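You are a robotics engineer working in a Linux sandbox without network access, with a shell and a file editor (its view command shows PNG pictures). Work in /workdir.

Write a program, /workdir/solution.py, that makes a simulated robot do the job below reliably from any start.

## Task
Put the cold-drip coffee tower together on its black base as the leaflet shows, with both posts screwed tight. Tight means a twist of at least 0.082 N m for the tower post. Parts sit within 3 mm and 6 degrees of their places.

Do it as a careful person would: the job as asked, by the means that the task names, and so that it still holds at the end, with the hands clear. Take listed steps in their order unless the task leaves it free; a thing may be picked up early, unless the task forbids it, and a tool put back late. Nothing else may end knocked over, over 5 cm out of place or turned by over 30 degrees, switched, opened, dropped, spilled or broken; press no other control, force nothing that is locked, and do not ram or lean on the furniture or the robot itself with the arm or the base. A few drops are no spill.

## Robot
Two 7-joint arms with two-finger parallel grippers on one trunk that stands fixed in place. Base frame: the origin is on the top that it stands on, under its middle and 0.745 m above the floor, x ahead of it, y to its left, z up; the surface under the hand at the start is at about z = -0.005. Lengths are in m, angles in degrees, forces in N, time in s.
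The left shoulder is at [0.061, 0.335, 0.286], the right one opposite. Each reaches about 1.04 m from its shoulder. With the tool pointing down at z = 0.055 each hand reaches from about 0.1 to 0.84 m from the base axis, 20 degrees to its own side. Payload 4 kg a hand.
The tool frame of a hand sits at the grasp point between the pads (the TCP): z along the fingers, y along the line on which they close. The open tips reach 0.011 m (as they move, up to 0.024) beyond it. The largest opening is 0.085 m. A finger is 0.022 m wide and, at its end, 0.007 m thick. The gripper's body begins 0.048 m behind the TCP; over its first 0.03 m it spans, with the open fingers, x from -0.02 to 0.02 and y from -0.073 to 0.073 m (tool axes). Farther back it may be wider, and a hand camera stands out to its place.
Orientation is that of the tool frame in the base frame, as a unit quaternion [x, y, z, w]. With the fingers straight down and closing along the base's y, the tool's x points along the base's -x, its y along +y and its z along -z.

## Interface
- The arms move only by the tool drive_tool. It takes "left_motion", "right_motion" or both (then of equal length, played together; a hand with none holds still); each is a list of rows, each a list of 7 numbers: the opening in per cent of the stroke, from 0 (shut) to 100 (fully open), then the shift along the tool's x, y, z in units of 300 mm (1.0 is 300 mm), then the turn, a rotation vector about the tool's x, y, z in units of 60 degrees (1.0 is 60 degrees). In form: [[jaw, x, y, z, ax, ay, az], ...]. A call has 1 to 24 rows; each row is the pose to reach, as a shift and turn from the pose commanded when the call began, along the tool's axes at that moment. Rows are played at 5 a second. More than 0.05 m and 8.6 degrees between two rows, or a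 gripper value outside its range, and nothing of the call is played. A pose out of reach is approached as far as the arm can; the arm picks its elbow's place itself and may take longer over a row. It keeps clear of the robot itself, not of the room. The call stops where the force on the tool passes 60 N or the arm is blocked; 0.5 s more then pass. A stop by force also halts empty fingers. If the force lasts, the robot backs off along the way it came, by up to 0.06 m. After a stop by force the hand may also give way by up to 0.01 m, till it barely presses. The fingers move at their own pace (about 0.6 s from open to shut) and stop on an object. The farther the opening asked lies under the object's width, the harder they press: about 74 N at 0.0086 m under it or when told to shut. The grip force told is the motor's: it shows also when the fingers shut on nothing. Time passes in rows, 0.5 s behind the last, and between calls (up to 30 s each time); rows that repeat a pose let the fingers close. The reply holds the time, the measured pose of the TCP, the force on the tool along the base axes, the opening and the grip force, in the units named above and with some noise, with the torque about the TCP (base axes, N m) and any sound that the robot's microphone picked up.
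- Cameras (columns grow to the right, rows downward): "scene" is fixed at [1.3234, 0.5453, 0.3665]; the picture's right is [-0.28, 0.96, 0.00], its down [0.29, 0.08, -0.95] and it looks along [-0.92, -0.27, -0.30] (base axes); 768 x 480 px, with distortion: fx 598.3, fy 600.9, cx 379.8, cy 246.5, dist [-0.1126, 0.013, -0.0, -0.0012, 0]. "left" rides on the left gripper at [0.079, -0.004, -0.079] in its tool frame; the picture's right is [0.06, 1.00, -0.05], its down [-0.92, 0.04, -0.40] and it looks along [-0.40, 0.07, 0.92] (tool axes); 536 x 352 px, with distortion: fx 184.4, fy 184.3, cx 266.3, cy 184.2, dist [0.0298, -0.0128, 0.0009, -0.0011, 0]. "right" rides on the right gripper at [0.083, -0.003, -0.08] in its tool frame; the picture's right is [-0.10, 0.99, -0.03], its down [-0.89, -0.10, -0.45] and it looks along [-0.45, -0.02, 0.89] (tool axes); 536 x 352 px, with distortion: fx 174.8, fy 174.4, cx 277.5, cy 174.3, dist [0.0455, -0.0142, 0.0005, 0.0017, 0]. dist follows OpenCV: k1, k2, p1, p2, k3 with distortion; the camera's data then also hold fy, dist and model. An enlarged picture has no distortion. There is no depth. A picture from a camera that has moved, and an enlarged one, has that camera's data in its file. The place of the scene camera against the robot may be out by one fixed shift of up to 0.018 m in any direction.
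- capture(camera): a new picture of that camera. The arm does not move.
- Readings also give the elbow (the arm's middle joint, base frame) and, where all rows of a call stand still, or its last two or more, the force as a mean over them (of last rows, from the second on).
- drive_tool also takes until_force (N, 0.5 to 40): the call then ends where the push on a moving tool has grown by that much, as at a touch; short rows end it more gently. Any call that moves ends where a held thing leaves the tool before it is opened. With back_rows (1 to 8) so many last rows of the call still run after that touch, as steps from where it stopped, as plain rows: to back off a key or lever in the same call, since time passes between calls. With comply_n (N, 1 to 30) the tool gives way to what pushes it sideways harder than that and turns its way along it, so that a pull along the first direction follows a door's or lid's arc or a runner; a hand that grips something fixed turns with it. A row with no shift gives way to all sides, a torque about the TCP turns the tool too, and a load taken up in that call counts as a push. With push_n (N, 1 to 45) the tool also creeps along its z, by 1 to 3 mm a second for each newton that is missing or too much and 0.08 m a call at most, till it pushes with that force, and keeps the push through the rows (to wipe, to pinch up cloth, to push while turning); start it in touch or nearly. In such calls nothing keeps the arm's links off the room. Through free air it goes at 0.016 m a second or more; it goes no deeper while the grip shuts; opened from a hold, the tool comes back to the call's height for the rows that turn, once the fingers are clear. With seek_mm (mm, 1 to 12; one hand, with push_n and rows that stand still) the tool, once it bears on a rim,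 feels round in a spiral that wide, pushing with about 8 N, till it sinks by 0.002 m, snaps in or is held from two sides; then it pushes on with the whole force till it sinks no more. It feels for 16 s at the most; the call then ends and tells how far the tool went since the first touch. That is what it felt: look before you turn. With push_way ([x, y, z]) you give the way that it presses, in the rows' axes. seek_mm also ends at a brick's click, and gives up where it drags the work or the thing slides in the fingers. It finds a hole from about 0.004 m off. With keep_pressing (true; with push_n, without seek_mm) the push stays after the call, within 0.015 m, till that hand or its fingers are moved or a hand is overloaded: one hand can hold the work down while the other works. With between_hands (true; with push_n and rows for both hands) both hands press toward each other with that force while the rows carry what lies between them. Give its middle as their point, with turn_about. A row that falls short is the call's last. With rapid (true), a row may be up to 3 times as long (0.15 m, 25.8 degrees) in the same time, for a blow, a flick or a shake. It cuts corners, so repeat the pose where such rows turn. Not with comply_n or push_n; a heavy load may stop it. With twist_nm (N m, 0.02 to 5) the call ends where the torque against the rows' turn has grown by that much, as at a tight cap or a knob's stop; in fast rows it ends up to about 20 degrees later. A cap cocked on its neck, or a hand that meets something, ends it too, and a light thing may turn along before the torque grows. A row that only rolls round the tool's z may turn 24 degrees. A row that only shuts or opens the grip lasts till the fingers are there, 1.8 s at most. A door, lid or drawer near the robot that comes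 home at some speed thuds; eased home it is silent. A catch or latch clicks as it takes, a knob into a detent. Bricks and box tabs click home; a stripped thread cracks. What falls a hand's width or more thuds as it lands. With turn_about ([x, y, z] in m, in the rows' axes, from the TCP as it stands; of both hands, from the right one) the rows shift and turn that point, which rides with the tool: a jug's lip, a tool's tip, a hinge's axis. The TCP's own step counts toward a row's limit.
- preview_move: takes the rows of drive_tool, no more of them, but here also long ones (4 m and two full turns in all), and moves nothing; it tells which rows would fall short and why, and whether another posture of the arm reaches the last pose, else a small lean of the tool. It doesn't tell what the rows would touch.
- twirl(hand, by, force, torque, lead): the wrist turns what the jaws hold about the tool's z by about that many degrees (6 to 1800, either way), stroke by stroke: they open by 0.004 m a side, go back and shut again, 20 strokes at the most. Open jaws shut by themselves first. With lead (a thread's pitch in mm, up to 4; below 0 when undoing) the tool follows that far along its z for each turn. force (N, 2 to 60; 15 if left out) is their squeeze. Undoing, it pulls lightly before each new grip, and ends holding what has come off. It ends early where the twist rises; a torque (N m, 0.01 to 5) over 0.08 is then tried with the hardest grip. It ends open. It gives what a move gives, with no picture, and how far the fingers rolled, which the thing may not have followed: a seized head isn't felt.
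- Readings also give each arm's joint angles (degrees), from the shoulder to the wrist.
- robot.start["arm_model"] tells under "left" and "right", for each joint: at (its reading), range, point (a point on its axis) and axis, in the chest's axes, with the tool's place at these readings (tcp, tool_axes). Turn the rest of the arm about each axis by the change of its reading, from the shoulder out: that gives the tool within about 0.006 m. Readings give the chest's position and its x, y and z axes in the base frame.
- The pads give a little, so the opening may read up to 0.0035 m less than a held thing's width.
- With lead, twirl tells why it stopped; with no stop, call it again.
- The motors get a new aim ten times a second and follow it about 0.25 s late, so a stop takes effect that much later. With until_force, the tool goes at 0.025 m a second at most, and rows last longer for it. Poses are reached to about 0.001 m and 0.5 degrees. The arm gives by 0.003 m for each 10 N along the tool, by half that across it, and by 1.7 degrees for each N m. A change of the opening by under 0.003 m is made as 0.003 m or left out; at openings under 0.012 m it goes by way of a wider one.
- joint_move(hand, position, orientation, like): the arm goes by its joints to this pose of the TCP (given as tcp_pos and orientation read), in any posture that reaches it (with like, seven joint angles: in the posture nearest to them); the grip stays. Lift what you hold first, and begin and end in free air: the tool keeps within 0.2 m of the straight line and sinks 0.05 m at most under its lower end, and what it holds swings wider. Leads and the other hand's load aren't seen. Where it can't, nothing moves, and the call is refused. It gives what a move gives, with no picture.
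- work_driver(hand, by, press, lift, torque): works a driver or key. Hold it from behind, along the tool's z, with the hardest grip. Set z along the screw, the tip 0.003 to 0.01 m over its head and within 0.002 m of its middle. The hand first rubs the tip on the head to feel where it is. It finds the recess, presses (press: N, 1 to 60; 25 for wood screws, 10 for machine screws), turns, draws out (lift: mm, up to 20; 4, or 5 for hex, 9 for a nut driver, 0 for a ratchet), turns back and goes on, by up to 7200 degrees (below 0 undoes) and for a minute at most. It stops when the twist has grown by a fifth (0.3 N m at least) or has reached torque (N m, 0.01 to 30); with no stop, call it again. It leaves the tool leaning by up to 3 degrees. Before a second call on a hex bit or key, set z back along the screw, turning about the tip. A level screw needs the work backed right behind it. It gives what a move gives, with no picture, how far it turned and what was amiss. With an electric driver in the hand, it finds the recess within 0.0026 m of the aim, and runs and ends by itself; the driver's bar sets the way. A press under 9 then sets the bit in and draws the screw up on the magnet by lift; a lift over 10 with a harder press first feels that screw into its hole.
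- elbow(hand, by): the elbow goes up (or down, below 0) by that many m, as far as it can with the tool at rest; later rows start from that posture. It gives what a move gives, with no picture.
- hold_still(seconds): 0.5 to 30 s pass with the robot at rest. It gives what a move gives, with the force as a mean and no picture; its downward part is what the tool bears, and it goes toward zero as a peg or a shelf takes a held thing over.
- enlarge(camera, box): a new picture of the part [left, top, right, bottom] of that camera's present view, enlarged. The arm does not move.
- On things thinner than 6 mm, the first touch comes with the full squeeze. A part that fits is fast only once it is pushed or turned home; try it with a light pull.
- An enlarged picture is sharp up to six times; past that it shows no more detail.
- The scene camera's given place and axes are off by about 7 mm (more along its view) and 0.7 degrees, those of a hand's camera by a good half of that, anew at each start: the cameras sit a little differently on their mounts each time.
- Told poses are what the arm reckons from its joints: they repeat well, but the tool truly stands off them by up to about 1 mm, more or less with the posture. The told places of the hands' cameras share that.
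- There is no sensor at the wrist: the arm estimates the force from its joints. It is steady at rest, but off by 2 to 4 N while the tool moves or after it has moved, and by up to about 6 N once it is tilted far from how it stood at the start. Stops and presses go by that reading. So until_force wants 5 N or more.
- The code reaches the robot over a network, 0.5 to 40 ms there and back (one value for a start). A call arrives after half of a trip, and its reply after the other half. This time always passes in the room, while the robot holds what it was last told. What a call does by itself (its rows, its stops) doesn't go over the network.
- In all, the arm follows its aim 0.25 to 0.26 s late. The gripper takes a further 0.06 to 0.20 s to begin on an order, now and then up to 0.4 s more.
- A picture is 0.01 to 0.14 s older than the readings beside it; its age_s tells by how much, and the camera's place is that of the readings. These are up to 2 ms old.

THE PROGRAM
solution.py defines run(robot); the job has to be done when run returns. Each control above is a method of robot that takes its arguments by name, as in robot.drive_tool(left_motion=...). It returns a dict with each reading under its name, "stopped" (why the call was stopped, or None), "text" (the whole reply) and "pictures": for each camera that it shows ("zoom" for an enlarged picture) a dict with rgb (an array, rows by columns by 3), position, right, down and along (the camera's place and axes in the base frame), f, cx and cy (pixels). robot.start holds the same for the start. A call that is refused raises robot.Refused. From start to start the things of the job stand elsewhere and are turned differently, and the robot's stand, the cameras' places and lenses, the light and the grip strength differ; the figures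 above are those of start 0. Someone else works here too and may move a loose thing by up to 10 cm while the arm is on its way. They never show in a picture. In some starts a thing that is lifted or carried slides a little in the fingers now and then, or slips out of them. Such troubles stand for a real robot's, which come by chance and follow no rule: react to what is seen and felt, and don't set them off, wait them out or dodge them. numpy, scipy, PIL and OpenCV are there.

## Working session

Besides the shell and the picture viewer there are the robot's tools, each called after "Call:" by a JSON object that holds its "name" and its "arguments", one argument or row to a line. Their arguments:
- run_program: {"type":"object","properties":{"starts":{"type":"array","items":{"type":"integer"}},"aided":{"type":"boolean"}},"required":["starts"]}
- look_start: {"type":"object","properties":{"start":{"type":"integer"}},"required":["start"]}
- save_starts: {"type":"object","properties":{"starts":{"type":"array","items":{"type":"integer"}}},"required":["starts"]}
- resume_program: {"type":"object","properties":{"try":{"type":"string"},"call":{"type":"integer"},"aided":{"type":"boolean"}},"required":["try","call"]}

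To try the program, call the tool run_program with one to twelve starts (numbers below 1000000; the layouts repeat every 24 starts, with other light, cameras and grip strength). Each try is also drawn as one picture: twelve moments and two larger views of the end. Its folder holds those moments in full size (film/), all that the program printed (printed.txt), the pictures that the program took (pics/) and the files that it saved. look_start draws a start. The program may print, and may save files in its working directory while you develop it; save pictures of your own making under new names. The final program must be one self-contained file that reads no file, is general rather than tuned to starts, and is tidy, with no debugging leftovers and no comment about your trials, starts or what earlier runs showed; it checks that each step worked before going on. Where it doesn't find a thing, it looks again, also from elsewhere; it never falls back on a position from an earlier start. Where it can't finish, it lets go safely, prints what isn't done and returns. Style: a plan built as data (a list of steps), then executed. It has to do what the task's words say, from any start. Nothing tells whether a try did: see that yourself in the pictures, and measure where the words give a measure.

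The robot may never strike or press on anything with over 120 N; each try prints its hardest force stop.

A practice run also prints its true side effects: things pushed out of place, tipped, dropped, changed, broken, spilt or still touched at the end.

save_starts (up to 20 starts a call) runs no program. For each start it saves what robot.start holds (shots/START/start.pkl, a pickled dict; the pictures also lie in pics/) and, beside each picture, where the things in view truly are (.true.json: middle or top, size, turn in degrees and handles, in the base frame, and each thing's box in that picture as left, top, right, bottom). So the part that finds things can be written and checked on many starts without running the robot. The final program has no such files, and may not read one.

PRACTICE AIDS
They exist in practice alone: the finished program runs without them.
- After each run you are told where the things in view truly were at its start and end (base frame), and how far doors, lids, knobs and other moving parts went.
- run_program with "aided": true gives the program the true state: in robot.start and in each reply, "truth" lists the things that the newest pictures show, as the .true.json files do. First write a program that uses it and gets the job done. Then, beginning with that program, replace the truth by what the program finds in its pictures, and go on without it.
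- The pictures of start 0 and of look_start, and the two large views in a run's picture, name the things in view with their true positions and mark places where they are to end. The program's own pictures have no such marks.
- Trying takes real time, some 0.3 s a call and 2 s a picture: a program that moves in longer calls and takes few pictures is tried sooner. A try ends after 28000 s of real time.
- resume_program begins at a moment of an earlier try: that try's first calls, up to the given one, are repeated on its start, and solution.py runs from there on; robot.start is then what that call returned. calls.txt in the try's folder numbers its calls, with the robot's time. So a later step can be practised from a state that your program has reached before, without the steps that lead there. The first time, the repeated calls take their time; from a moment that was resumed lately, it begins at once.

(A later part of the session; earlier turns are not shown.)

```bash
cd /workdir && wc -l src/* && cat src/10_geometry* src/20_shapes* src/25_kit* src/27_plan*
```

```text
  105 src/10_geometry.py
  214 src/20_shapes.py
   48 src/25_kit.py
   28 src/27_plan.py
  285 src/30_vision.py
  282 src/40_arms.py
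  104 src/50_routes.py
  262 src/60_bench.py
   86 src/70_grasps.py
  216 src/80_build.py
    8 src/90_run.py
 1638 total
"""Builds the cold-drip coffee tower on its base, in the order of the leaflet.

The hands' cameras survey the bench and are calibrated on the base.  Things are
found and measured by fitting outlines of their shapes to edges in the
pictures.  PLAN lists the steps; each one picks a part, measures it in the
fingers, sets it on its seat under a force guard and checks how it sits.

Poses are 4 x 4 matrices in the robot's base frame.  Lengths are in metres,
except in the tables of shapes, which are in millimetres.
"""
import itertools
from collections import namedtuple

import cv2
import numpy as np
from scipy import ndimage
from scipy.spatial.distance import cdist
from scipy.spatial.transform import Rotation

MM = 1e-3
DEG = np.pi / 180
UP = np.array([0.0, 0.0, 1.0])


class Trouble(Exception):
    """A step has not worked out."""


# ---------------------------------------------------------------- geometry

def norm(v):
    return np.linalg.norm(v, axis=-1)


def unit(v):
    return v / np.maximum(norm(v), 1e-12)[..., None]


def dot(a, b):
    return np.einsum("...i,...i->...", a, b)


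def angle(a, b):
    """The angle between two directions, in degrees."""
    return np.arccos(np.clip(dot(unit(a), unit(b)), -1, 1)) / DEG


def pose(axes=np.eye(3), at=(0, 0, 0)):
    shape = np.broadcast_shapes(np.shape(axes)[:-2], np.shape(at)[:-1])
    out = np.zeros(shape + (4, 4))
    out[..., :3, :3], out[..., :3, 3], out[..., 3, 3] = axes, at, 1
    return out


def shift(x=0.0, y=0.0, z=0.0):
    return pose(at=np.stack(np.broadcast_arrays(x, y, z), -1))


def turn(axis, degrees):
    """A turn, or an array of turns, about "x", "y" or "z"."""
    i, j = {"x": (1, 2), "y": (2, 0), "z": (0, 1)}[axis]
    a = np.asarray(degrees) * DEG
    out = np.tile(np.eye(4), a.shape + (1, 1))
    out[..., i, i] = out[..., j, j] = np.cos(a)
    out[..., j, i], out[..., i, j] = np.sin(a), -np.sin(a)
    return out


def inv(p):
    return np.linalg.inv(p)


def apply(p, points):
    """Points given in the pose (or poses) p, in the outer frame."""
    return points @ np.swapaxes(p[..., :3, :3], -1, -2) + p[..., None, :3, 3]


def within(p, points):
    """Points of the outer frame, as seen from the pose p."""
    return (points - p[:3, 3]) @ p[:3, :3]


def nudged(p, step):
    """The pose shifted by step[:3] and turned about its origin by step[3:]."""
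    return pose(Rotation.from_rotvec(step[3:]).as_matrix() @ p[:3, :3], p[:3, 3] + step[:3])


def step_between(a, b):
    """The step with which nudged(a, step) is b."""
    return np.r_[b[:3, 3] - a[:3, 3], Rotation.from_matrix(b[:3, :3] @ a[:3, :3].T).as_rotvec()]


def line(a, b, stride):
    """Poses that lead from a to b, no more than stride and 8 degrees apart."""
    step = step_between(a, b)
    count = int(max(norm(step[:3]) / stride, norm(step[3:]) / (8 * DEG))) + 1
    return np.array([nudged(a, step * k / count) for k in range(1, count + 1)])


def aligned(p, axis):
    """The pose turned by the least that lays its z along axis."""
    way = unit(np.cross(p[:3, 2], axis) + 1e-9 * p[:3, 0])
    return nudged(p, np.r_[0, 0, 0, way * angle(p[:3, 2], axis) * DEG])


# ------------------------------------------------------------------ shapes

class Shape:
    """A profile of (radius, height) points turned about z.

    stretch draws it out to a rounded slab, bores are (x, radius) of holes
    through it, marks are painted circles, and extras are (shape, x, y) of
    pieces that stand on it.  Nothing is hidden behind a clear shape.
    """
    CELL, RIM, SPACING = 0.25, 12.0, 2.0

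    def __init__(self, profile, stretch=(0, 0), bores=(), marks=(), extras=(), clear=False):
        self.profile, self.stretch = np.array(profile, float), np.array(stretch, float)
        self.bores, self.extras, self.clear = bores, extras, clear
        self.round = not self.stretch.any()
        self.foot, self.top = self.profile[:, 1].min(), self.profile[:, 1].max()
        self.radius = self.profile[:, 0].max() + norm(self.stretch)
        self.girth = self.profile[:, 0].max() + self.stretch[1]
        self.middle = np.array([0, 0, (self.foot + self.top) / 2])
        self.extent = np.hypot(self.radius, (self.top - self.foot) / 2)
        edges = [self._edges(self.profile, self.stretch)]
        for r, z in marks:
            edges.append(self._circle(r, z, (1, 0), (1, 0), self.stretch))
        for x, r in bores:
            wall = np.array([(r + 1, self.top), (r, self.top), (r, self.foot), (r + 1, self.foot)])
            edges.append(self._edges(wall, np.zeros(2)) + np.r_[x, np.zeros(12)])
        edges += [shape.edges + np.r_[x, y, np.zeros(11)] for shape, x, y in extras]
        self.edges = np.vstack(edges)
        order = np.arange(len(self.edges)) * 0.618034 % 1 / (1 + 3 * self.edges[:, 12])
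        self.skin = self.edges[np.argsort(order), :3]
        self._corner = np.array([0, self.foot - self.RIM])
        self._field = self._distance_field()

    def _circle(self, r, z, face_a, face_b, stretch):
        """Rows of (point, tangent, normals of both faces, 1) round the shape."""
        count = 4 * max(2, round(np.pi / 2 * r / self.SPACING))
        a = (np.arange(count) + 0.5) * 2 * np.pi / count
        out = np.c_[np.cos(a), np.sin(a)]
        xy = r * out + np.sign(out) * stretch
        for way in np.array([(1, 0), (0, 1), (-1, 0), (0, -1)]):
            count = int(2 * abs(way[::-1]) @ stretch / self.SPACING)
            along = (np.arange(count)[:, None] + 0.5) / max(count, 1) * 2 - 1
            xy = np.vstack([xy, way * (stretch + r) + along * way[::-1] * stretch])
            out = np.vstack([out, np.tile(way, (count, 1))])
        one = np.ones(len(xy))
        return np.c_[xy, z * one, -out[:, 1], out[:, 0], 0 * one,
                     face_a[0] * out, face_a[1] * one, face_b[0] * out, face_b[1] * one, one]

    def _edges(self, profile, stretch):
        """The profile's corners, and lines on its walls that show only in outline."""
        runs = np.diff(profile, axis=0)
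        faces = unit(runs[:, ::-1] * (1, -1))
        rows = [self._circle(*corner, a, b, stretch)
                for corner, a, b in zip(profile[1:], faces, faces[1:])]
        spin = turn("z", np.arange(2.5, 360, 5))[:, :3, :3]
        half = turn("z", 2.5)[:3, :3]
        for start, run, face in zip(profile, runs, faces):
            count = round(norm(run) / self.SPACING) if face[0] > 0.05 else 0
            normal = np.insert(face, 1, 0)
            for k in range(count):
                points = spin @ np.insert(start + run * (k + 0.5) / count, 1, 0)
                points[:, :2] += np.sign(points[:, :2]) * stretch
                rows.append(np.c_[points, spin @ np.insert(unit(run), 1, 0), spin @ half @ normal,
                                  spin @ half.T @ normal, np.zeros(len(spin))])
        return np.vstack(rows)

    def _distance_field(self):
        size = (self.profile.max(0) + self.RIM - self._corner) / self.CELL
        solid = np.zeros(size[::-1].astype(int) + 1, np.uint8)
        corners = np.round((self.profile - self._corner) / self.CELL).astype(np.int32)
        cv2.fillPoly(solid, [corners], 1)
        inside = np.maximum(ndimage.distance_transform_edt(solid) - 1, 0)
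        return ((ndimage.distance_transform_edt(1 - solid) - inside) * self.CELL).T

    def distance(self, points):
        """How far points lie outside the shape (below 0: inside)."""
        out = np.maximum(np.abs(points[..., :2]) - self.stretch, 0)
        r = np.hypot(out[..., 0], out[..., 1]) / self.CELL
        z = (points[..., 2] - self._corner[1]) / self.CELL
        i, j = np.minimum(r, self._field.shape[0] - 1), np.clip(z, 0, self._field.shape[1] - 1)
        far = self._field[(i + 0.5).astype(int), (j + 0.5).astype(int)]
        far = far + np.hypot(r - i, z - j) * self.CELL
        for x, radius in self.bores:
            far = np.maximum(far, radius - np.hypot(points[..., 0] - x, points[..., 1]))
        for shape, x, y in self.extras:
            far = np.minimum(far, shape.distance(points - (x, y, 0)))
        return far

    def rests(self):
        """(tilt about x, height of the origin) of each way to lie on level ground."""
        half = self.profile + (self.stretch[1], 0)
        hull = cv2.convexHull(np.vstack([half, half * (-1, 1)]).astype(np.float32))[:, 0].astype(float)
        sides = np.roll(hull, -1, axis=0) - hull
        ways = [(np.arctan2(side[1], side[0]) / DEG, abs(unit(side) @ (corner[::-1] * (1, -1))))
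                for corner, side in zip(hull, sides) if side[1] >= 0 and norm(side) > 12.5]
        return list({round(tilt / 15): (tilt, height) for tilt, height in ways if tilt > 30}.values())

    def outline(self, eye, most):
        """Up to most edge points that show from eye: points, tangents, weights."""
        edges = self.edges
        sight = eye - edges[:, :3]
        a, b = dot(sight, edges[:, 6:9]) > 0, dot(sight, edges[:, 9:12]) > 0
        weight = np.where(a != b, 1.0, 0.5 * edges[:, 12] * (a | self.clear))
        shown = np.flatnonzero(weight)
        shown = shown[np.argsort(np.arange(len(shown)) * 0.618034 % 1)[:most * 3 // 2]]
        if not self.clear:
            steps = np.geomspace(1, min(2 * self.extent, 80), 28)[:, None, None]
            rays = edges[shown, :3] + steps * unit(sight[shown])
            shown = shown[self.distance(rays).min(0) > -0.2]
        shown = shown[:most]
        return edges[shown, :3], edges[shown, 3:6], weight[shown]


class Wires:
    """Straight edges that always show, mirrored in y."""

    def __init__(self, lines):
        lines = np.concatenate([lines, np.multiply(lines, (1, -1, 1))])
        runs = [np.linspace(a, b, 3 + round(norm(b - a) / 1.5))[1:-1] for a, b in lines]
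        self.points = np.vstack(runs)
        self.tangents = unit(np.vstack([np.gradient(run, axis=0) for run in runs]))
        self.middle, self.extent = np.zeros(3), norm(self.points).max()

    def outline(self, eye, most):
        return self.points, self.tangents, np.ones(len(self.points))


def ring(inner, outer, height):
    return Shape([(inner, 0), (outer, 0), (outer, height), (inner, height), (inner, 0), (outer, 0)])


def slab(length, width, height, corner, **more):
    return Shape([(0, 0), (corner, 0), (corner, height), (0, height)],
                 stretch=(length / 2 - corner, width / 2 - corner), **more)


class Thing:
    """A shape at a pose; scale is in metres for each millimetre of the shape."""

    def __init__(self, kind, place, scale):
        self.kind, self.shape, self.pose, self.scale = kind, SHAPES[kind], place, scale

    def at(self, place):
        return Thing(self.kind, place, self.scale)

    def point(self, x, y, z):
        return apply(self.pose, np.array([[x, y, z]]) * self.scale)[0]

    @property
    def middle(self):
        return self.point(*self.shape.middle)

    @property
    def axis(self):
        return self.pose[:3, 2]

    @property
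    def extent(self):
        return self.shape.extent * self.scale

    @property
    def bounds(self):
        points = self.skin()
        return points.min(0) - 3 * MM, points.max(0) + 3 * MM

    def distance(self, points):
        return self.shape.distance(within(self.pose, points) / self.scale) * self.scale

    def skin(self, most=150):
        """Points spread over the thing's surface."""
        return apply(self.pose, self.shape.skin[:most] * self.scale)

    def outline(self, eye, most):
        points, tangents, weight = self.shape.outline(within(self.pose, eye) / self.scale, most)
        return apply(self.pose, points * self.scale), tangents @ self.pose[:3, :3].T, weight

    def hides(self, points, eye):
        """Which of the points this thing hides from eye."""
        sight = unit(eye - points)
        along = dot(self.middle - points, sight)
        near = norm(points + np.maximum(along, 0)[:, None] * sight - self.middle) < self.extent
        if self.shape.clear or not near.any():
            return np.zeros(len(points), bool)
        steps = along[near] + np.arange(-self.extent, self.extent, 4 * MM)[:, None]
        steps = np.clip(steps, 2 * MM, norm(eye - points[near]))
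        near[near] = self.distance(points[near] + steps[..., None] * sight[near]).min(0) < 0
        return near


class Group:
    """Things that are fitted as one body; its pose tells how far they have moved."""
    scale = 1.0

    def __init__(self, things, place=np.eye(4)):
        self.things, self.pose = things, place
        self.members = [thing.at(place @ thing.pose) for thing in things]
        self.middle = np.mean([thing.middle for thing in self.members], axis=0)
        self.extent = max(thing.extent for thing in things)

    def at(self, place):
        return Group(self.things, place)

    def outline(self, eye, most):
        outlines = []
        for thing in self.members:
            outline = thing.outline(eye, most)
            for other in self.members:
                if other is not thing:
                    shown = ~other.hides(outline[0], eye)
                    outline = [column[shown] for column in outline]
            outlines.append(outline)
        return [np.concatenate(columns) for columns in zip(*outlines)]


POST_X, POST_Y = 66.0, -25.0
TAMPER_X, TAMPER_Y = -60.0, 40.0
MAT_Z, TABLE_Z = -20.0, -28.0
STUD = Shape([(0, 0), (2.7, 0), (2.7, 13.3), (1.8, 14.3), (0, 14.3)])
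SHAPES = {
    "base": Shape([(0, MAT_Z), (2, MAT_Z), (2, -0.4), (1.6, 0), (0, 0)], stretch=(92.2, 67.4),
                  extras=[(ring(30.5, 32.8, 4), 0, POST_Y), (ring(21.5, 23.9, 5.8), TAMPER_X, TAMPER_Y),
                          (STUD, -POST_X, POST_Y), (STUD, POST_X, POST_Y)]),
    "post": Shape([(0, 0), (9.6, 0), (9.6, 115), (6.65, 115), (6.65, 230), (3.9, 230), (3.9, 254.4),
                   (2.6, 256), (0, 256)], marks=[(9.7, 13)]),
    "cork pad": Shape([(0, 0), (27, 0), (28.9, 1.8), (28.9, 14), (0, 14)]),
    "tamper": Shape([(0, 0), (20, 0), (20, 8), (7.6, 8), (7.6, 29.5), (13.9, 36), (13.9, 49.4), (9, 56), (0, 56)]),
    "carafe": Shape([(0, 0), (26, 0), (26.9, 1.2), (26.9, 68), (24.4, 68), (24.4, 4), (0, 4)], clear=True),
    "funnel": Shape([(4.8, 0), (23.8, 0), (23.8, 8), (27.9, 8), (27.9, 20), (23.8, 20), (4.8, 3.4), (4.8, 0)]),
    "dark shelf": slab(172, 56, 8, 10.5, bores=[(-POST_X, 7), (0, 16.6), (POST_X, 7)]),
    "cup": Shape([(0, 0), (16, 0), (16, 15.3), (27, 15.3), (27, 66), (25, 66), (25, 17.7), (0, 17.7)],
                 marks=[(27.2, 19.5), (27.2, 31.4)], clear=True),
    "basket": Shape([(0, 0), (22, 0), (23.5, 2), (23.5, 40), (28, 40), (28, 52), (23, 52), (22, 2.5), (0, 2.5)]),
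    "spreader": Shape([(0, 0), (22, 0), (22, 8), (26.9, 8), (26.9, 18), (0, 18)]),
    "pale shelf": slab(172, 56, 8, 10.5, bores=[(-POST_X, 4.1), (0, 16.5), (POST_X, 4.1)]),
    "valve": Shape([(0, 0), (1.8, 0), (4.2, 11), (9, 11), (9, 21), (15.9, 21), (15.9, 29.5), (20.8, 29.5),
                    (20.8, 50), (11.3, 50), (11.1, 33.5), (0, 33.5)]),
    "knob": Shape([(0, 0), (10.9, 0), (10.9, 17.7), (10, 22.5), (5.9, 27), (0, 27)]),
    "flask": Shape([(0, 0), (10.5, 0), (10.5, 17), (28, 17), (28, 85), (25.7, 85), (25.7, 20.3), (0, 20.3)],
                   marks=[(28.2, 32.2 + 14 * k + edge) for k in range(4) for edge in (-1.2, 1.2)], clear=True),
    "lid": Shape([(0, 0), (25, 0), (25, 8), (29, 8), (29, 11.5), (27.1, 14.3), (9.8, 14.3), (9.8, 27.7),
                  (7, 31), (0, 31)]),
    "mat": slab(859, 339, 8, 0.5),
    "leaflet": slab(415, 297, 3, 0.5),
    "stand": ring(10.8, 16.8, 39.4),
    "sleeve": ring(16.6, 22.9, 33),
    "collar": ring(11.2, 19.9, 19),
    "stick": slab(10, 71, 11.5, 0.5),
    "pads": Wires([[(10.7, y, -26.5), (10.7, y, 8)] for y in (42.87, 44.4, 49.52)]
                  + [[(-11.2, 42.87, -26.5), (-11.2, 42.87, 8)], [(-8, 42.87, 10.9), (8, 42.87, 10.9)],
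                     [(-11.2, 42.87, -26.54), (10.7, 42.87, -26.54)], [(9.3, 42.87, 9.5), (9.3, 49.52, 9.5)],
                     [(10.7, 42.87, -26.54), (10.7, 49.52, -26.54)]]),
}
HOLDERS = [("mat", 0, 30, TABLE_Z), ("stand", 200, -85, MAT_Z), ("stand", 290, -85, MAT_Z),
           ("collar", -250, -60, MAT_Z), ("sleeve", -330, 45, MAT_Z),
           ("stick", 228, 40, MAT_Z), ("stick", 312, 40, MAT_Z), ("stick", 228, 150, MAT_Z), ("stick", 312, 150, MAT_Z)]
# Brightness and redness of each part, as logarithms against the mat.
LOOKS = {"post": (-0.93, 0.37), "cork pad": (0.11, 0.38), "tamper": (-1.2, 0.55), "carafe": (-0.8, 0.45),
         "funnel": (-1.9, 0.38), "dark shelf": (-0.86, 0.49), "cup": (-0.2, 0.1), "basket": (-0.4, 0.15),
         "spreader": (0.3, 0.16), "pale shelf": (0.19, 0.28), "valve": (-1.1, 0.36), "knob": (-1.0, 0.6),
         "flask": (-0.3, 0.1), "lid": (-0.97, 0.51)}


# -------------------------------------------------------------------- plan

# The builder's action on a part, whose place is (x, y, z) on the base and is found by the
# guides.  On its way down it passes rims at these heights, and may be let go so far short.
Step = namedtuple("Step", "action name kind x y z guides rims short", defaults=[(0,)])
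POSTS = ("first post", "second post")
PLAN = [
    Step("put", "first post", "post", -POST_X, POST_Y, 5, ["base"], [9.3]),
    Step("tighten", "first post", "post", -POST_X, POST_Y, 0, ["base"], [0]),
    Step("put", "second post", "post", POST_X, POST_Y, 5, ["base"], [9.3]),
    Step("tighten", "second post", "post", POST_X, POST_Y, 0, ["base"], [0]),
    Step("put", "cork pad", "cork pad", 0, POST_Y, 0, ["base"], [4]),
    Step("put", "tamper", "tamper", TAMPER_X, TAMPER_Y, 0, ["base"], [5]),
    Step("put", "carafe", "carafe", 0, POST_Y, 14, ["base", "cork pad"], [0]),
    Step("put", "funnel", "funnel", 0, POST_Y, 74, ["carafe"], [8]),
    Step("put", "dark shelf", "dark shelf", 0, POST_Y, 115, POSTS, [141, 115], (0, 4, 8, 16, 32)),
    Step("put", "cup", "cup", 0, POST_Y, 107.7, ["dark shelf"], [15.3]),
    Step("put", "basket", "basket", 0, POST_Y, 133.7, ["cup"], [40]),
    Step("put", "spreader", "spreader", 0, POST_Y, 177.7, ["basket"], [8]),
    Step("put", "pale shelf", "pale shelf", 0, POST_Y, 230, POSTS, [26]),
    Step("put", "valve", "valve", 0, POST_Y, 208.5, ["pale shelf"], [29.5, 8.5]),
    Step("put", "first knob", "knob", -POST_X, POST_Y, 238, ["first post", "pale shelf"], [18]),
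    Step("put", "second knob", "knob", POST_X, POST_Y, 238, ["second post", "pale shelf"], [18]),
    Step("put", "flask", "flask", 0, POST_Y, 241.5, ["valve"], [17]),
    Step("put", "lid", "lid", 0, POST_Y, 318.5, ["flask"], [8]),
]
```

```bash
cd /workdir && cat src/80_build* src/90_run* tmp/dev_main.py tmp/mk.py
```

```text
# ---------------------------------------------------------------- building

TOUCH, SQUEEZE = 6.0, 4 * MM
TORQUE, PITCH = 0.15, 1.25
# Where a part that has caught on a rim is tried next, in millimetres.
TRIES = [(0, 0), (0, 0), (0.5, 0), (-0.5, 0), (0, 0.5), (0, -0.5), (0.8, 0.8), (-0.8, -0.8), (0.8, -0.8), (-0.8, 0.8)]


class Builder:
    """Carries out the steps of the plan."""

    def __init__(self, bench):
        self.bench, self.rig = bench, bench.rig

    def seat(self, step):
        """The part as the plan wants it."""
        base = self.bench.base
        return Thing(step.kind, base.pose @ shift(*np.multiply((step.x, step.y, step.z), base.scale)), base.scale)

    def sight(self, arm, thing):
        """Measure a part from the hand that is about to take it."""
        picture = arm.camera.close_up(thing.skin())
        lean = 0.1 if angle(thing.axis, UP) < 0.3 else 1.5
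        found = fit(thing, [picture], (2, 2, 0.5), (lean, lean, 0 if thing.shape.round else 1),
                    others=self.bench.near(thing), doubt=0.05 * MM)
        note("  sight", found.score, found.seen, self.bench.rating(found), np.round((found.thing.middle - thing.middle) / MM, 1))
        if found.score < 0.35:
            raise Trouble("it is not where it was")
        thing.pose = found.thing.pose

    def over(self, arm, tool, thing):
        """The tool's pose raised until the fingers clear the thing."""
        tips = carried(tool, finger_spheres(arm.opening))[:, 2].min()
        return shift(z=max(0, thing.bounds[1][2] + 18 * MM - tips)) @ tool

    def reach(self, arm, thing, hold, opening):
        """Bring the open fingers round a part; hold is the tool's pose in its frame."""
        self.bench.park(self.rig.other(arm))
        arm.opening = opening
        self.bench.travel(arm, self.over(arm, thing.pose @ hold, thing))
        self.sight(arm, thing)
        arm.move(shift(z=-8 * MM) @ self.over(arm, thing.pose @ hold, thing))
        arm.move(thing.pose @ hold, 5 * MM, until_force=8)
        self.sight(arm, thing)
        arm.settle(thing.pose @ hold, (0, 0, 0), 0.4 * MM, 0.5)

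    def pick(self, thing, choice):
        arm, width = choice.arm, choice.grasp.width
        thing.pose = thing.pose @ choice.spin
        self.reach(arm, thing, choice.grasp.pose, choice.opening)
        arm.grip(width - SQUEEZE * (1 if thing.shape.round else 2))
        note("  grip", arm.width / MM, width / MM)
        if abs(arm.width - width + MM) > 2.2 * MM:
            raise Trouble("the fingers have not closed on it")
        self.bench.loose.remove(thing)
        arm.held = thing.at(inv(arm.tool) @ thing.pose)
        arm.move(shift(z=55 * MM) @ arm.tool, 10 * MM)

    def views(self, arm, step, part, height):
        """Pictures of a part at its seat, each set right by the guides at that height over it.

        Also returns the drift: how the hand's camera sees the guides moved.
        """
        bench, seat = self.bench, self.seat(step)
        guides = [bench.built.get(name, bench.base) for name in step.guides]
        rim = shift(z=height) @ seat.pose
        low = part.shape.skin[:150, 2]
        points = np.vstack([part.skin()[low < 120], seat.at(rim).skin()[low < 20]])
        others = [other for other in bench.near(part) + [part] if other not in guides]
        pictures, drifts = [], []
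        for camera in (arm.camera, self.rig.cameras["scene"]):
            picture = camera.close_up(points, 14 * MM)
            if camera.arm:
                slack = (1.5, 1.5, 0.8), (0.1, 0.1, 0.3), rim
            else:
                slack = (1.5, 1.5, 0), (0, 0, 0), pose(picture.pose[:3, :3], rim[:3, 3])
            found = fit(Group(guides), [picture], *slack, others, 0.05 * MM, most=900)
            note("  anchor", camera.name, found.score, found.seen, np.round(step_between(rim, found.thing.pose @ rim) / ([MM] * 3 + [DEG] * 3), 2))
            if found.score > 0.33:
                picture.nudge = inv(picture.pose) @ inv(found.thing.pose) @ picture.pose
                pictures.append(picture)
                drifts.append(found.thing.pose)
            elif camera.arm:
                raise Trouble("its seat is not to be seen")
        return pictures, drifts[0]

    def weigh_up(self, arm, pictures, tool):
        """Measure how the part lies in the fingers; tool is the hand's pose as the pictures have it."""
        load = arm.held.at(tool @ arm.held.pose)
        lean, twist = min(1, 50 / load.shape.extent), 0 if load.shape.round else 0.4
        frame = aligned(tool @ shift(z=finger_tip(arm.width) - 8 * MM), -load.axis)
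        firm, slid = (fit(load, pictures, (0.8 * k, 0.7, 0.6 * k), (0.3, lean * k, twist), frame,
                          self.bench.near(load), 0.05 * MM, 10 * k, 900) for k in (1, 5))
        found = slid if slid.score > firm.score + 0.04 else firm
        held = found.thing.at(inv(tool) @ found.thing.pose)
        note("  held", firm.score, slid.score, found.seen, np.round(step_between(arm.held.pose, held.pose) / ([MM] * 3 + [DEG] * 3), 2))
        if found.score < 0.33:
            raise Trouble("it is not in the fingers as it was")
        arm.held = held

    def measure(self, arm, step, rim):
        """Measure the held part against its seat; returns the seat as this arm has to aim for it."""
        pictures, drift = self.views(arm, step, arm.load, rim)
        self.weigh_up(arm, pictures, inv(drift) @ arm.tool)
        seat = self.seat(step).pose
        guide = self.bench.built.get(step.guides[0])
        if guide and guide.kind != "post":
            seat = shift(*(guide.middle - seat[:3, 3])[:2]) @ seat
        return drift @ seat

    def tool_for(self, arm, seat, height):
        """The pose, turned the least from the present one, that holds the part so high over the seat."""
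        load = arm.load.pose
        if arm.held.shape.round:
            lean = max(angle(load[:3, 2], seat[:3, 2]), 1e-6)
            axes = aligned(load, seat[:3, 2] + (load[:3, 2] - seat[:3, 2]) * min(1, 0.4 / lean))
        else:
            axes = seat @ turn("z", 0 if load[:3, 0] @ seat[:3, 0] > 0 else 180)
        return pose(axes[:3, :3], seat[:3, 3] + height * UP) @ inv(arm.held.pose)

    def lower(self, arm, seat, height, stride=1.1 * MM, force=TOUCH):
        """Go down until the part is at that height over the seat or touches; returns by how much it is short."""
        stopped = arm.drive(shift(z=seat[2, 3] + height - arm.load.pose[2, 3]) @ arm.tool, stride, until_force=force)
        note("  lower", height / MM, np.round((arm.load.pose[:3, 3] - seat[:3, 3]) / MM, 2), bool(stopped), arm.force)
        return arm.load.pose[2, 3] - seat[2, 3] - height

    def pass_rim(self, arm, step, seat, rim):
        """Get the part past a rim, lifting and measuring it again wherever it catches."""
        depth = min(rim + MM, 7 * MM)
        for x, y in np.multiply(TRIES, MM):
            target = self.tool_for(arm, seat, rim + 2.2 * MM) @ shift(x, y)
            arm.settle(target, arm.held.pose[:3, 3], 0.15 * MM, 1 if arm.held.shape.round else 0.12)
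            if self.lower(arm, seat, rim - depth) < max(depth - 3 * MM, 2.5 * MM):
                return seat
            arm.move(shift(z=5 * MM) @ arm.tool)
            seat = self.measure(arm, step, rim)
        raise Trouble("it catches on its way down")

    def place(self, step, choice):
        bench, arm, seat = self.bench, choice.arm, self.seat(step).pose
        rims, short = np.multiply(step.rims, arm.held.scale), choice.seat[2, 3] - seat[2, 3]
        near = rims[0] + 18 * MM
        top = max(thing.bounds[1][2] for thing in [bench.base, *bench.built.values()]) - seat[2, 3]
        clear = near if step.kind == "post" else max(near, top + 10 * MM)
        aside = shift(y=0 if arm.held.extent < 0.07 else arm.held.shape.girth * arm.held.scale + 10 * MM)
        bench.travel(arm, shift(z=clear - short) @ choice.seat @ choice.grasp.pose @ aside)
        bench.follow_tower(arm)
        if clear > near + 10 * MM:
            self.weigh_up(arm, [arm.camera.close_up(arm.load.skin())], arm.tool)
            target = self.tool_for(arm, self.seat(step).pose, near)
            gap = clearance(arm.spheres(shift(z=short - near) @ target), bench.things(), bench.floor)
            note("  gap", gap / MM)
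            if gap < 0:
                raise Trouble("the hand would touch the tower")
            arm.move(shift(z=clear - near) @ target)
            arm.move(target, 5 * MM, until_force=10)
        seat = self.measure(arm, step, rims[0])
        for rim in rims:
            seat = self.pass_rim(arm, step, seat, rim)
        if rims[-1] > 12 * MM:
            self.lower(arm, seat, short + 3 * MM, 3.3 * MM, 10)
        self.lower(arm, seat, short or -2 * MM)
        if arm.load.pose[2, 3] - seat[2, 3] > short + 2 * MM:
            raise Trouble("it does not go down on its seat")
        part, arm.held = self.seat(step), None
        bench.built[step.name] = part
        arm.grip(choice.grasp.width + LET_GO)
        self.inspect(arm, step)

    def inspect(self, arm, step):
        """Draw the hand back and see how the part sits."""
        part = self.bench.built[step.name]
        arm.move(self.over(arm, arm.tool, part), 10 * MM)
        self.bench.follow_tower(arm)
        pictures, _ = self.views(arm, step, part, 0)
        found = fit(part, pictures, (1.2, 1.2, 1.2), (1, 1, 0 if part.shape.round else 0.5), part.pose,
                    self.bench.near(part), 0.1 * MM, most=900)
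        note("  sits", found.score, found.seen, np.round(step_between(self.seat(step).pose, found.thing.pose) / ([MM] * 3 + [DEG] * 3), 2))
        if step.kind != "post":
            part.pose = shift(*(found.thing.middle - part.middle)[:2]) @ part.pose

    def put(self, step):
        bench, seat = self.bench, self.seat(step)
        seats = [(shift(z=short * MM) @ seat.pose, short / 8) for short in step.short]
        choices = [(choose(bench, thing, seats, step.rims[0] * thing.scale + 0.03), thing)
                   for thing in bench.loose if thing.kind == step.kind]
        choices = [item for item in choices if item[0]]
        if not choices:
            raise Trouble("there is no way to take it")
        choice, thing = min(choices, key=lambda item: item[0].cost)
        note(step.name, choice.arm.name, choice.grasp.tilt, choice.grasp.pose[0, 3] / MM, choice.cost)
        self.pick(thing, choice)
        self.place(step, choice)

    def tighten(self, step):
        bench = self.bench
        post = bench.built[step.name]
        choice = choose(bench, post, [(post.pose, 0)], 0.06, 0)
        if not choice:
            raise Trouble("no hand can reach it from above")
        arm = choice.arm
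        note("tighten", arm.name)
        self.reach(arm, post, choice.spin @ choice.grasp.pose, choice.opening)
        for _ in range(5):
            rolled, stopped = arm.twirl(by=900, force=20, torque=TORQUE, lead=PITCH)
            note("  twirl", rolled, stopped)
            if stopped:
                break
        post.pose = self.seat(step).pose
        arm.grip(choice.opening)
        self.inspect(arm, step)

    def carry_out(self, step):
        getattr(self, step.action)(step)


def run(robot):
    bench = Bench(Rig(robot))
    bench.survey()
    builder = Builder(bench)
    for step in PLAN:
        builder.carry_out(step)
    for arm in bench.rig.arms.values():
        bench.park(arm)


# ===== development harness =====
import pickle as _pk, time as _tm, base64 as _b64, traceback as _tb, zlib as _zl
np.set_printoptions(precision=2, suppress=True, linewidth=200)
_S = dict(n=0, t=0.0, log=None, rec=None, pics={}, t0=_tm.time(), on=False, bench=None, tag='')
def note(*a):
    print('[%d %.0fs %.0fr]' % (_S['n'], _S['t'], _tm.time() - _S['t0']), *[('%.2f' % x if isinstance(x, (float, np.floating)) else x) for x in a], file=_S['log'], flush=True)
def _th(t): return ('G', [_th(x) for x in t.things], t.pose) if isinstance(t, Group) else (t.kind, t.pose.copy(), t.scale)
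def _put(*a): _pk.dump(a, _S['rec']); _S['rec'].flush()
def _pid(p):
    if not hasattr(p, '_id'):
        p._id = len(_S['pics']); _S['pics'][p._id] = 1
        _put('pic', p._id, dict(camera=p.camera.name, told=p.told, f=p.f, centre=p.centre, png=cv2.imencode('.png', p.rgb)[1].tobytes(), covered=np.packbits(p.covered), blockers=p.blockers, mount=p.camera.mount, call=_S['n']))
    return p._id, p.camera.fix.copy(), p.nudge.copy()
_fit = fit
def fit(thing, pictures, shifts, turns, frame=None, others=(), doubt=0.3 * MM, starts=10, most=300):
    f = _fit(thing, pictures, shifts, turns, frame, others, doubt, starts, most)
    if _S['on']:
        import sys
        who = sys._getframe(1).f_code.co_name
        if who == '<genexpr>' or who == '<listcomp>': who = sys._getframe(2).f_code.co_name
        _put('fit', dict(call=_S['n'], who=who, step=_S['tag'], thing=_th(thing), pics=[_pid(p) for p in pictures], shifts=shifts, turns=turns, frame=frame, others=[_th(o) for o in others], doubt=doubt, starts=starts, most=most, out=_th(f.thing), score=f.score, seen=f.seen))
    return f
def _state(b):
    return dict(call=_S['n'], fixed=[_th(t) for t in b.fixed], loose=[_th(t) for t in b.loose], built={k: _th(t) for k, t in b.built.items()},
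                more={k: v for k, v in vars(b).items() if k in ('floor', 'mat_colour')},
                fix={k: c.fix for k, c in b.rig.cameras.items()}, opening={k: a.opening for k, a in b.rig.arms.items()})
_study = Bench.study
def _study2(self, pictures, fingers):
    _put('survey', [_pid(p) for p in pictures], [_pid(p) for p in fingers], _th(self.base))
    _study(self, pictures, fingers)
Bench.study = _study2
_survey = Bench.survey
def _survey2(b):
    _S['bench'] = b
    if CKPT is None or _S['on']:
        _survey(b)
    else:
        d = _S['ck']
        b.fixed = [Thing(*t) for t in d['fixed']]; b.loose = [Thing(*t) for t in d['loose']]; b.built = {k: Thing(*t) for k, t in d['built'].items()}
        b.base = b.fixed[0]; vars(b).update(d['more'])
        for k, c in b.rig.cameras.items(): c.fix = d['fix'][k]
        for k, a in b.rig.arms.items(): a.opening = d['opening'][k]
        b.rig.call('hold_still', seconds=0.5)
        for a in b.rig.arms.values(): a.aim = a.tool
    _S['on'] = True
    note('scale', b.base.scale / MM * 100)
Bench.survey = _survey2
_carry = Builder.carry_out
class _Done(BaseException): pass
def _carry2(self, step):
    tag = step.name if step.action == 'put' else 'tighten ' + step.name
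    if CKPT is not None and not _S['tag'] and tag != _S['ck']['step']: return
    _S['tag'] = tag; _put('state', tag, dict(_state(self.bench), step=tag))
    if tag == UNTIL: raise _Done()
    return _carry(self, step)
Builder.carry_out = _carry2
class _Robot:
    def __init__(s, r, start): s.r, s.start, s.Refused = r, start, r.Refused
    def __getattr__(s, name):
        def call(**k):
            out = getattr(s.r, name)(**k); _S['n'] += 1; _S['t'] = out.get('t', _S['t'])
            if name != 'enlarge':
                print('[%d]' % _S['n'], name, {a: (len(b), np.round(np.multiply(b[-1], [0.85, 300, 300, 300, 60, 60, 60]), 2).tolist()) if a.endswith('motion') else b for a, b in k.items()}, '\n   ', out['text'].replace('\n', ' | '), file=_S['txt'], flush=True)
            return out
        return call
_run = run
def run(robot):
    _S.update(log=open('log.txt', 'w'), txt=open('replies.txt', 'w'), rec=open('rec.pkl', 'wb'), t0=_tm.time())
    start = robot.start
    if CKPT is not None:
        start, _S['ck'] = _pk.loads(_zl.decompress(_b64.b64decode(CKPT))); _S['n'] = _S['ck']['call']
    _put('start', start)
    try: _run(_Robot(robot, start))
    except _Done: pass
    except Exception:
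        note(_tb.format_exc()); print(_S['tag'], _tb.format_exc().splitlines()[-1])
    print('calls %d sim %.0fs real %.0fs' % (_S['n'], _S['t'], _tm.time() - _S['t0']))
"""python tmp/mk.py [until=STEP] [run=NNN_startS step=STEP] [final]"""
import sys,glob,pickle,zlib,base64,numpy as np
o=dict(a.split('=') if '=' in a else (a,1) for a in sys.argv[1:])
src=''.join(open(f).read() for f in sorted(glob.glob('/workdir/src/[0-9]*.py')))
if 'final' in o:
    import re
    open('/workdir/solution.py','w').write(re.sub(r'(?m)^ *note\(.*\n','',src)); sys.exit()
ck=None
if 'run' in o:
    f=open(glob.glob('/workdir/runs/%s*/rec.pkl'%o['run'])[0],'rb')
    while 1:
        r=pickle.load(f)
        if r[0]=='start': st=r[1]
        if r[0]=='state' and r[1]==o['step']: break
    for p in st['pictures'].values(): p['rgb']=np.zeros_like(p['rgb'])
    ck=base64.b64encode(zlib.compress(pickle.dumps((st,r[2])))).decode(); print('resume at call',r[2]['call'])
extra=open(o['extra']).read() if 'extra' in o else ''
open('/workdir/solution.py','w').write(src+'\nCKPT=%r\nUNTIL=%r\n'%(ck,o.get('until'))+extra+open('/workdir/tmp/dev_main.py').read())
```

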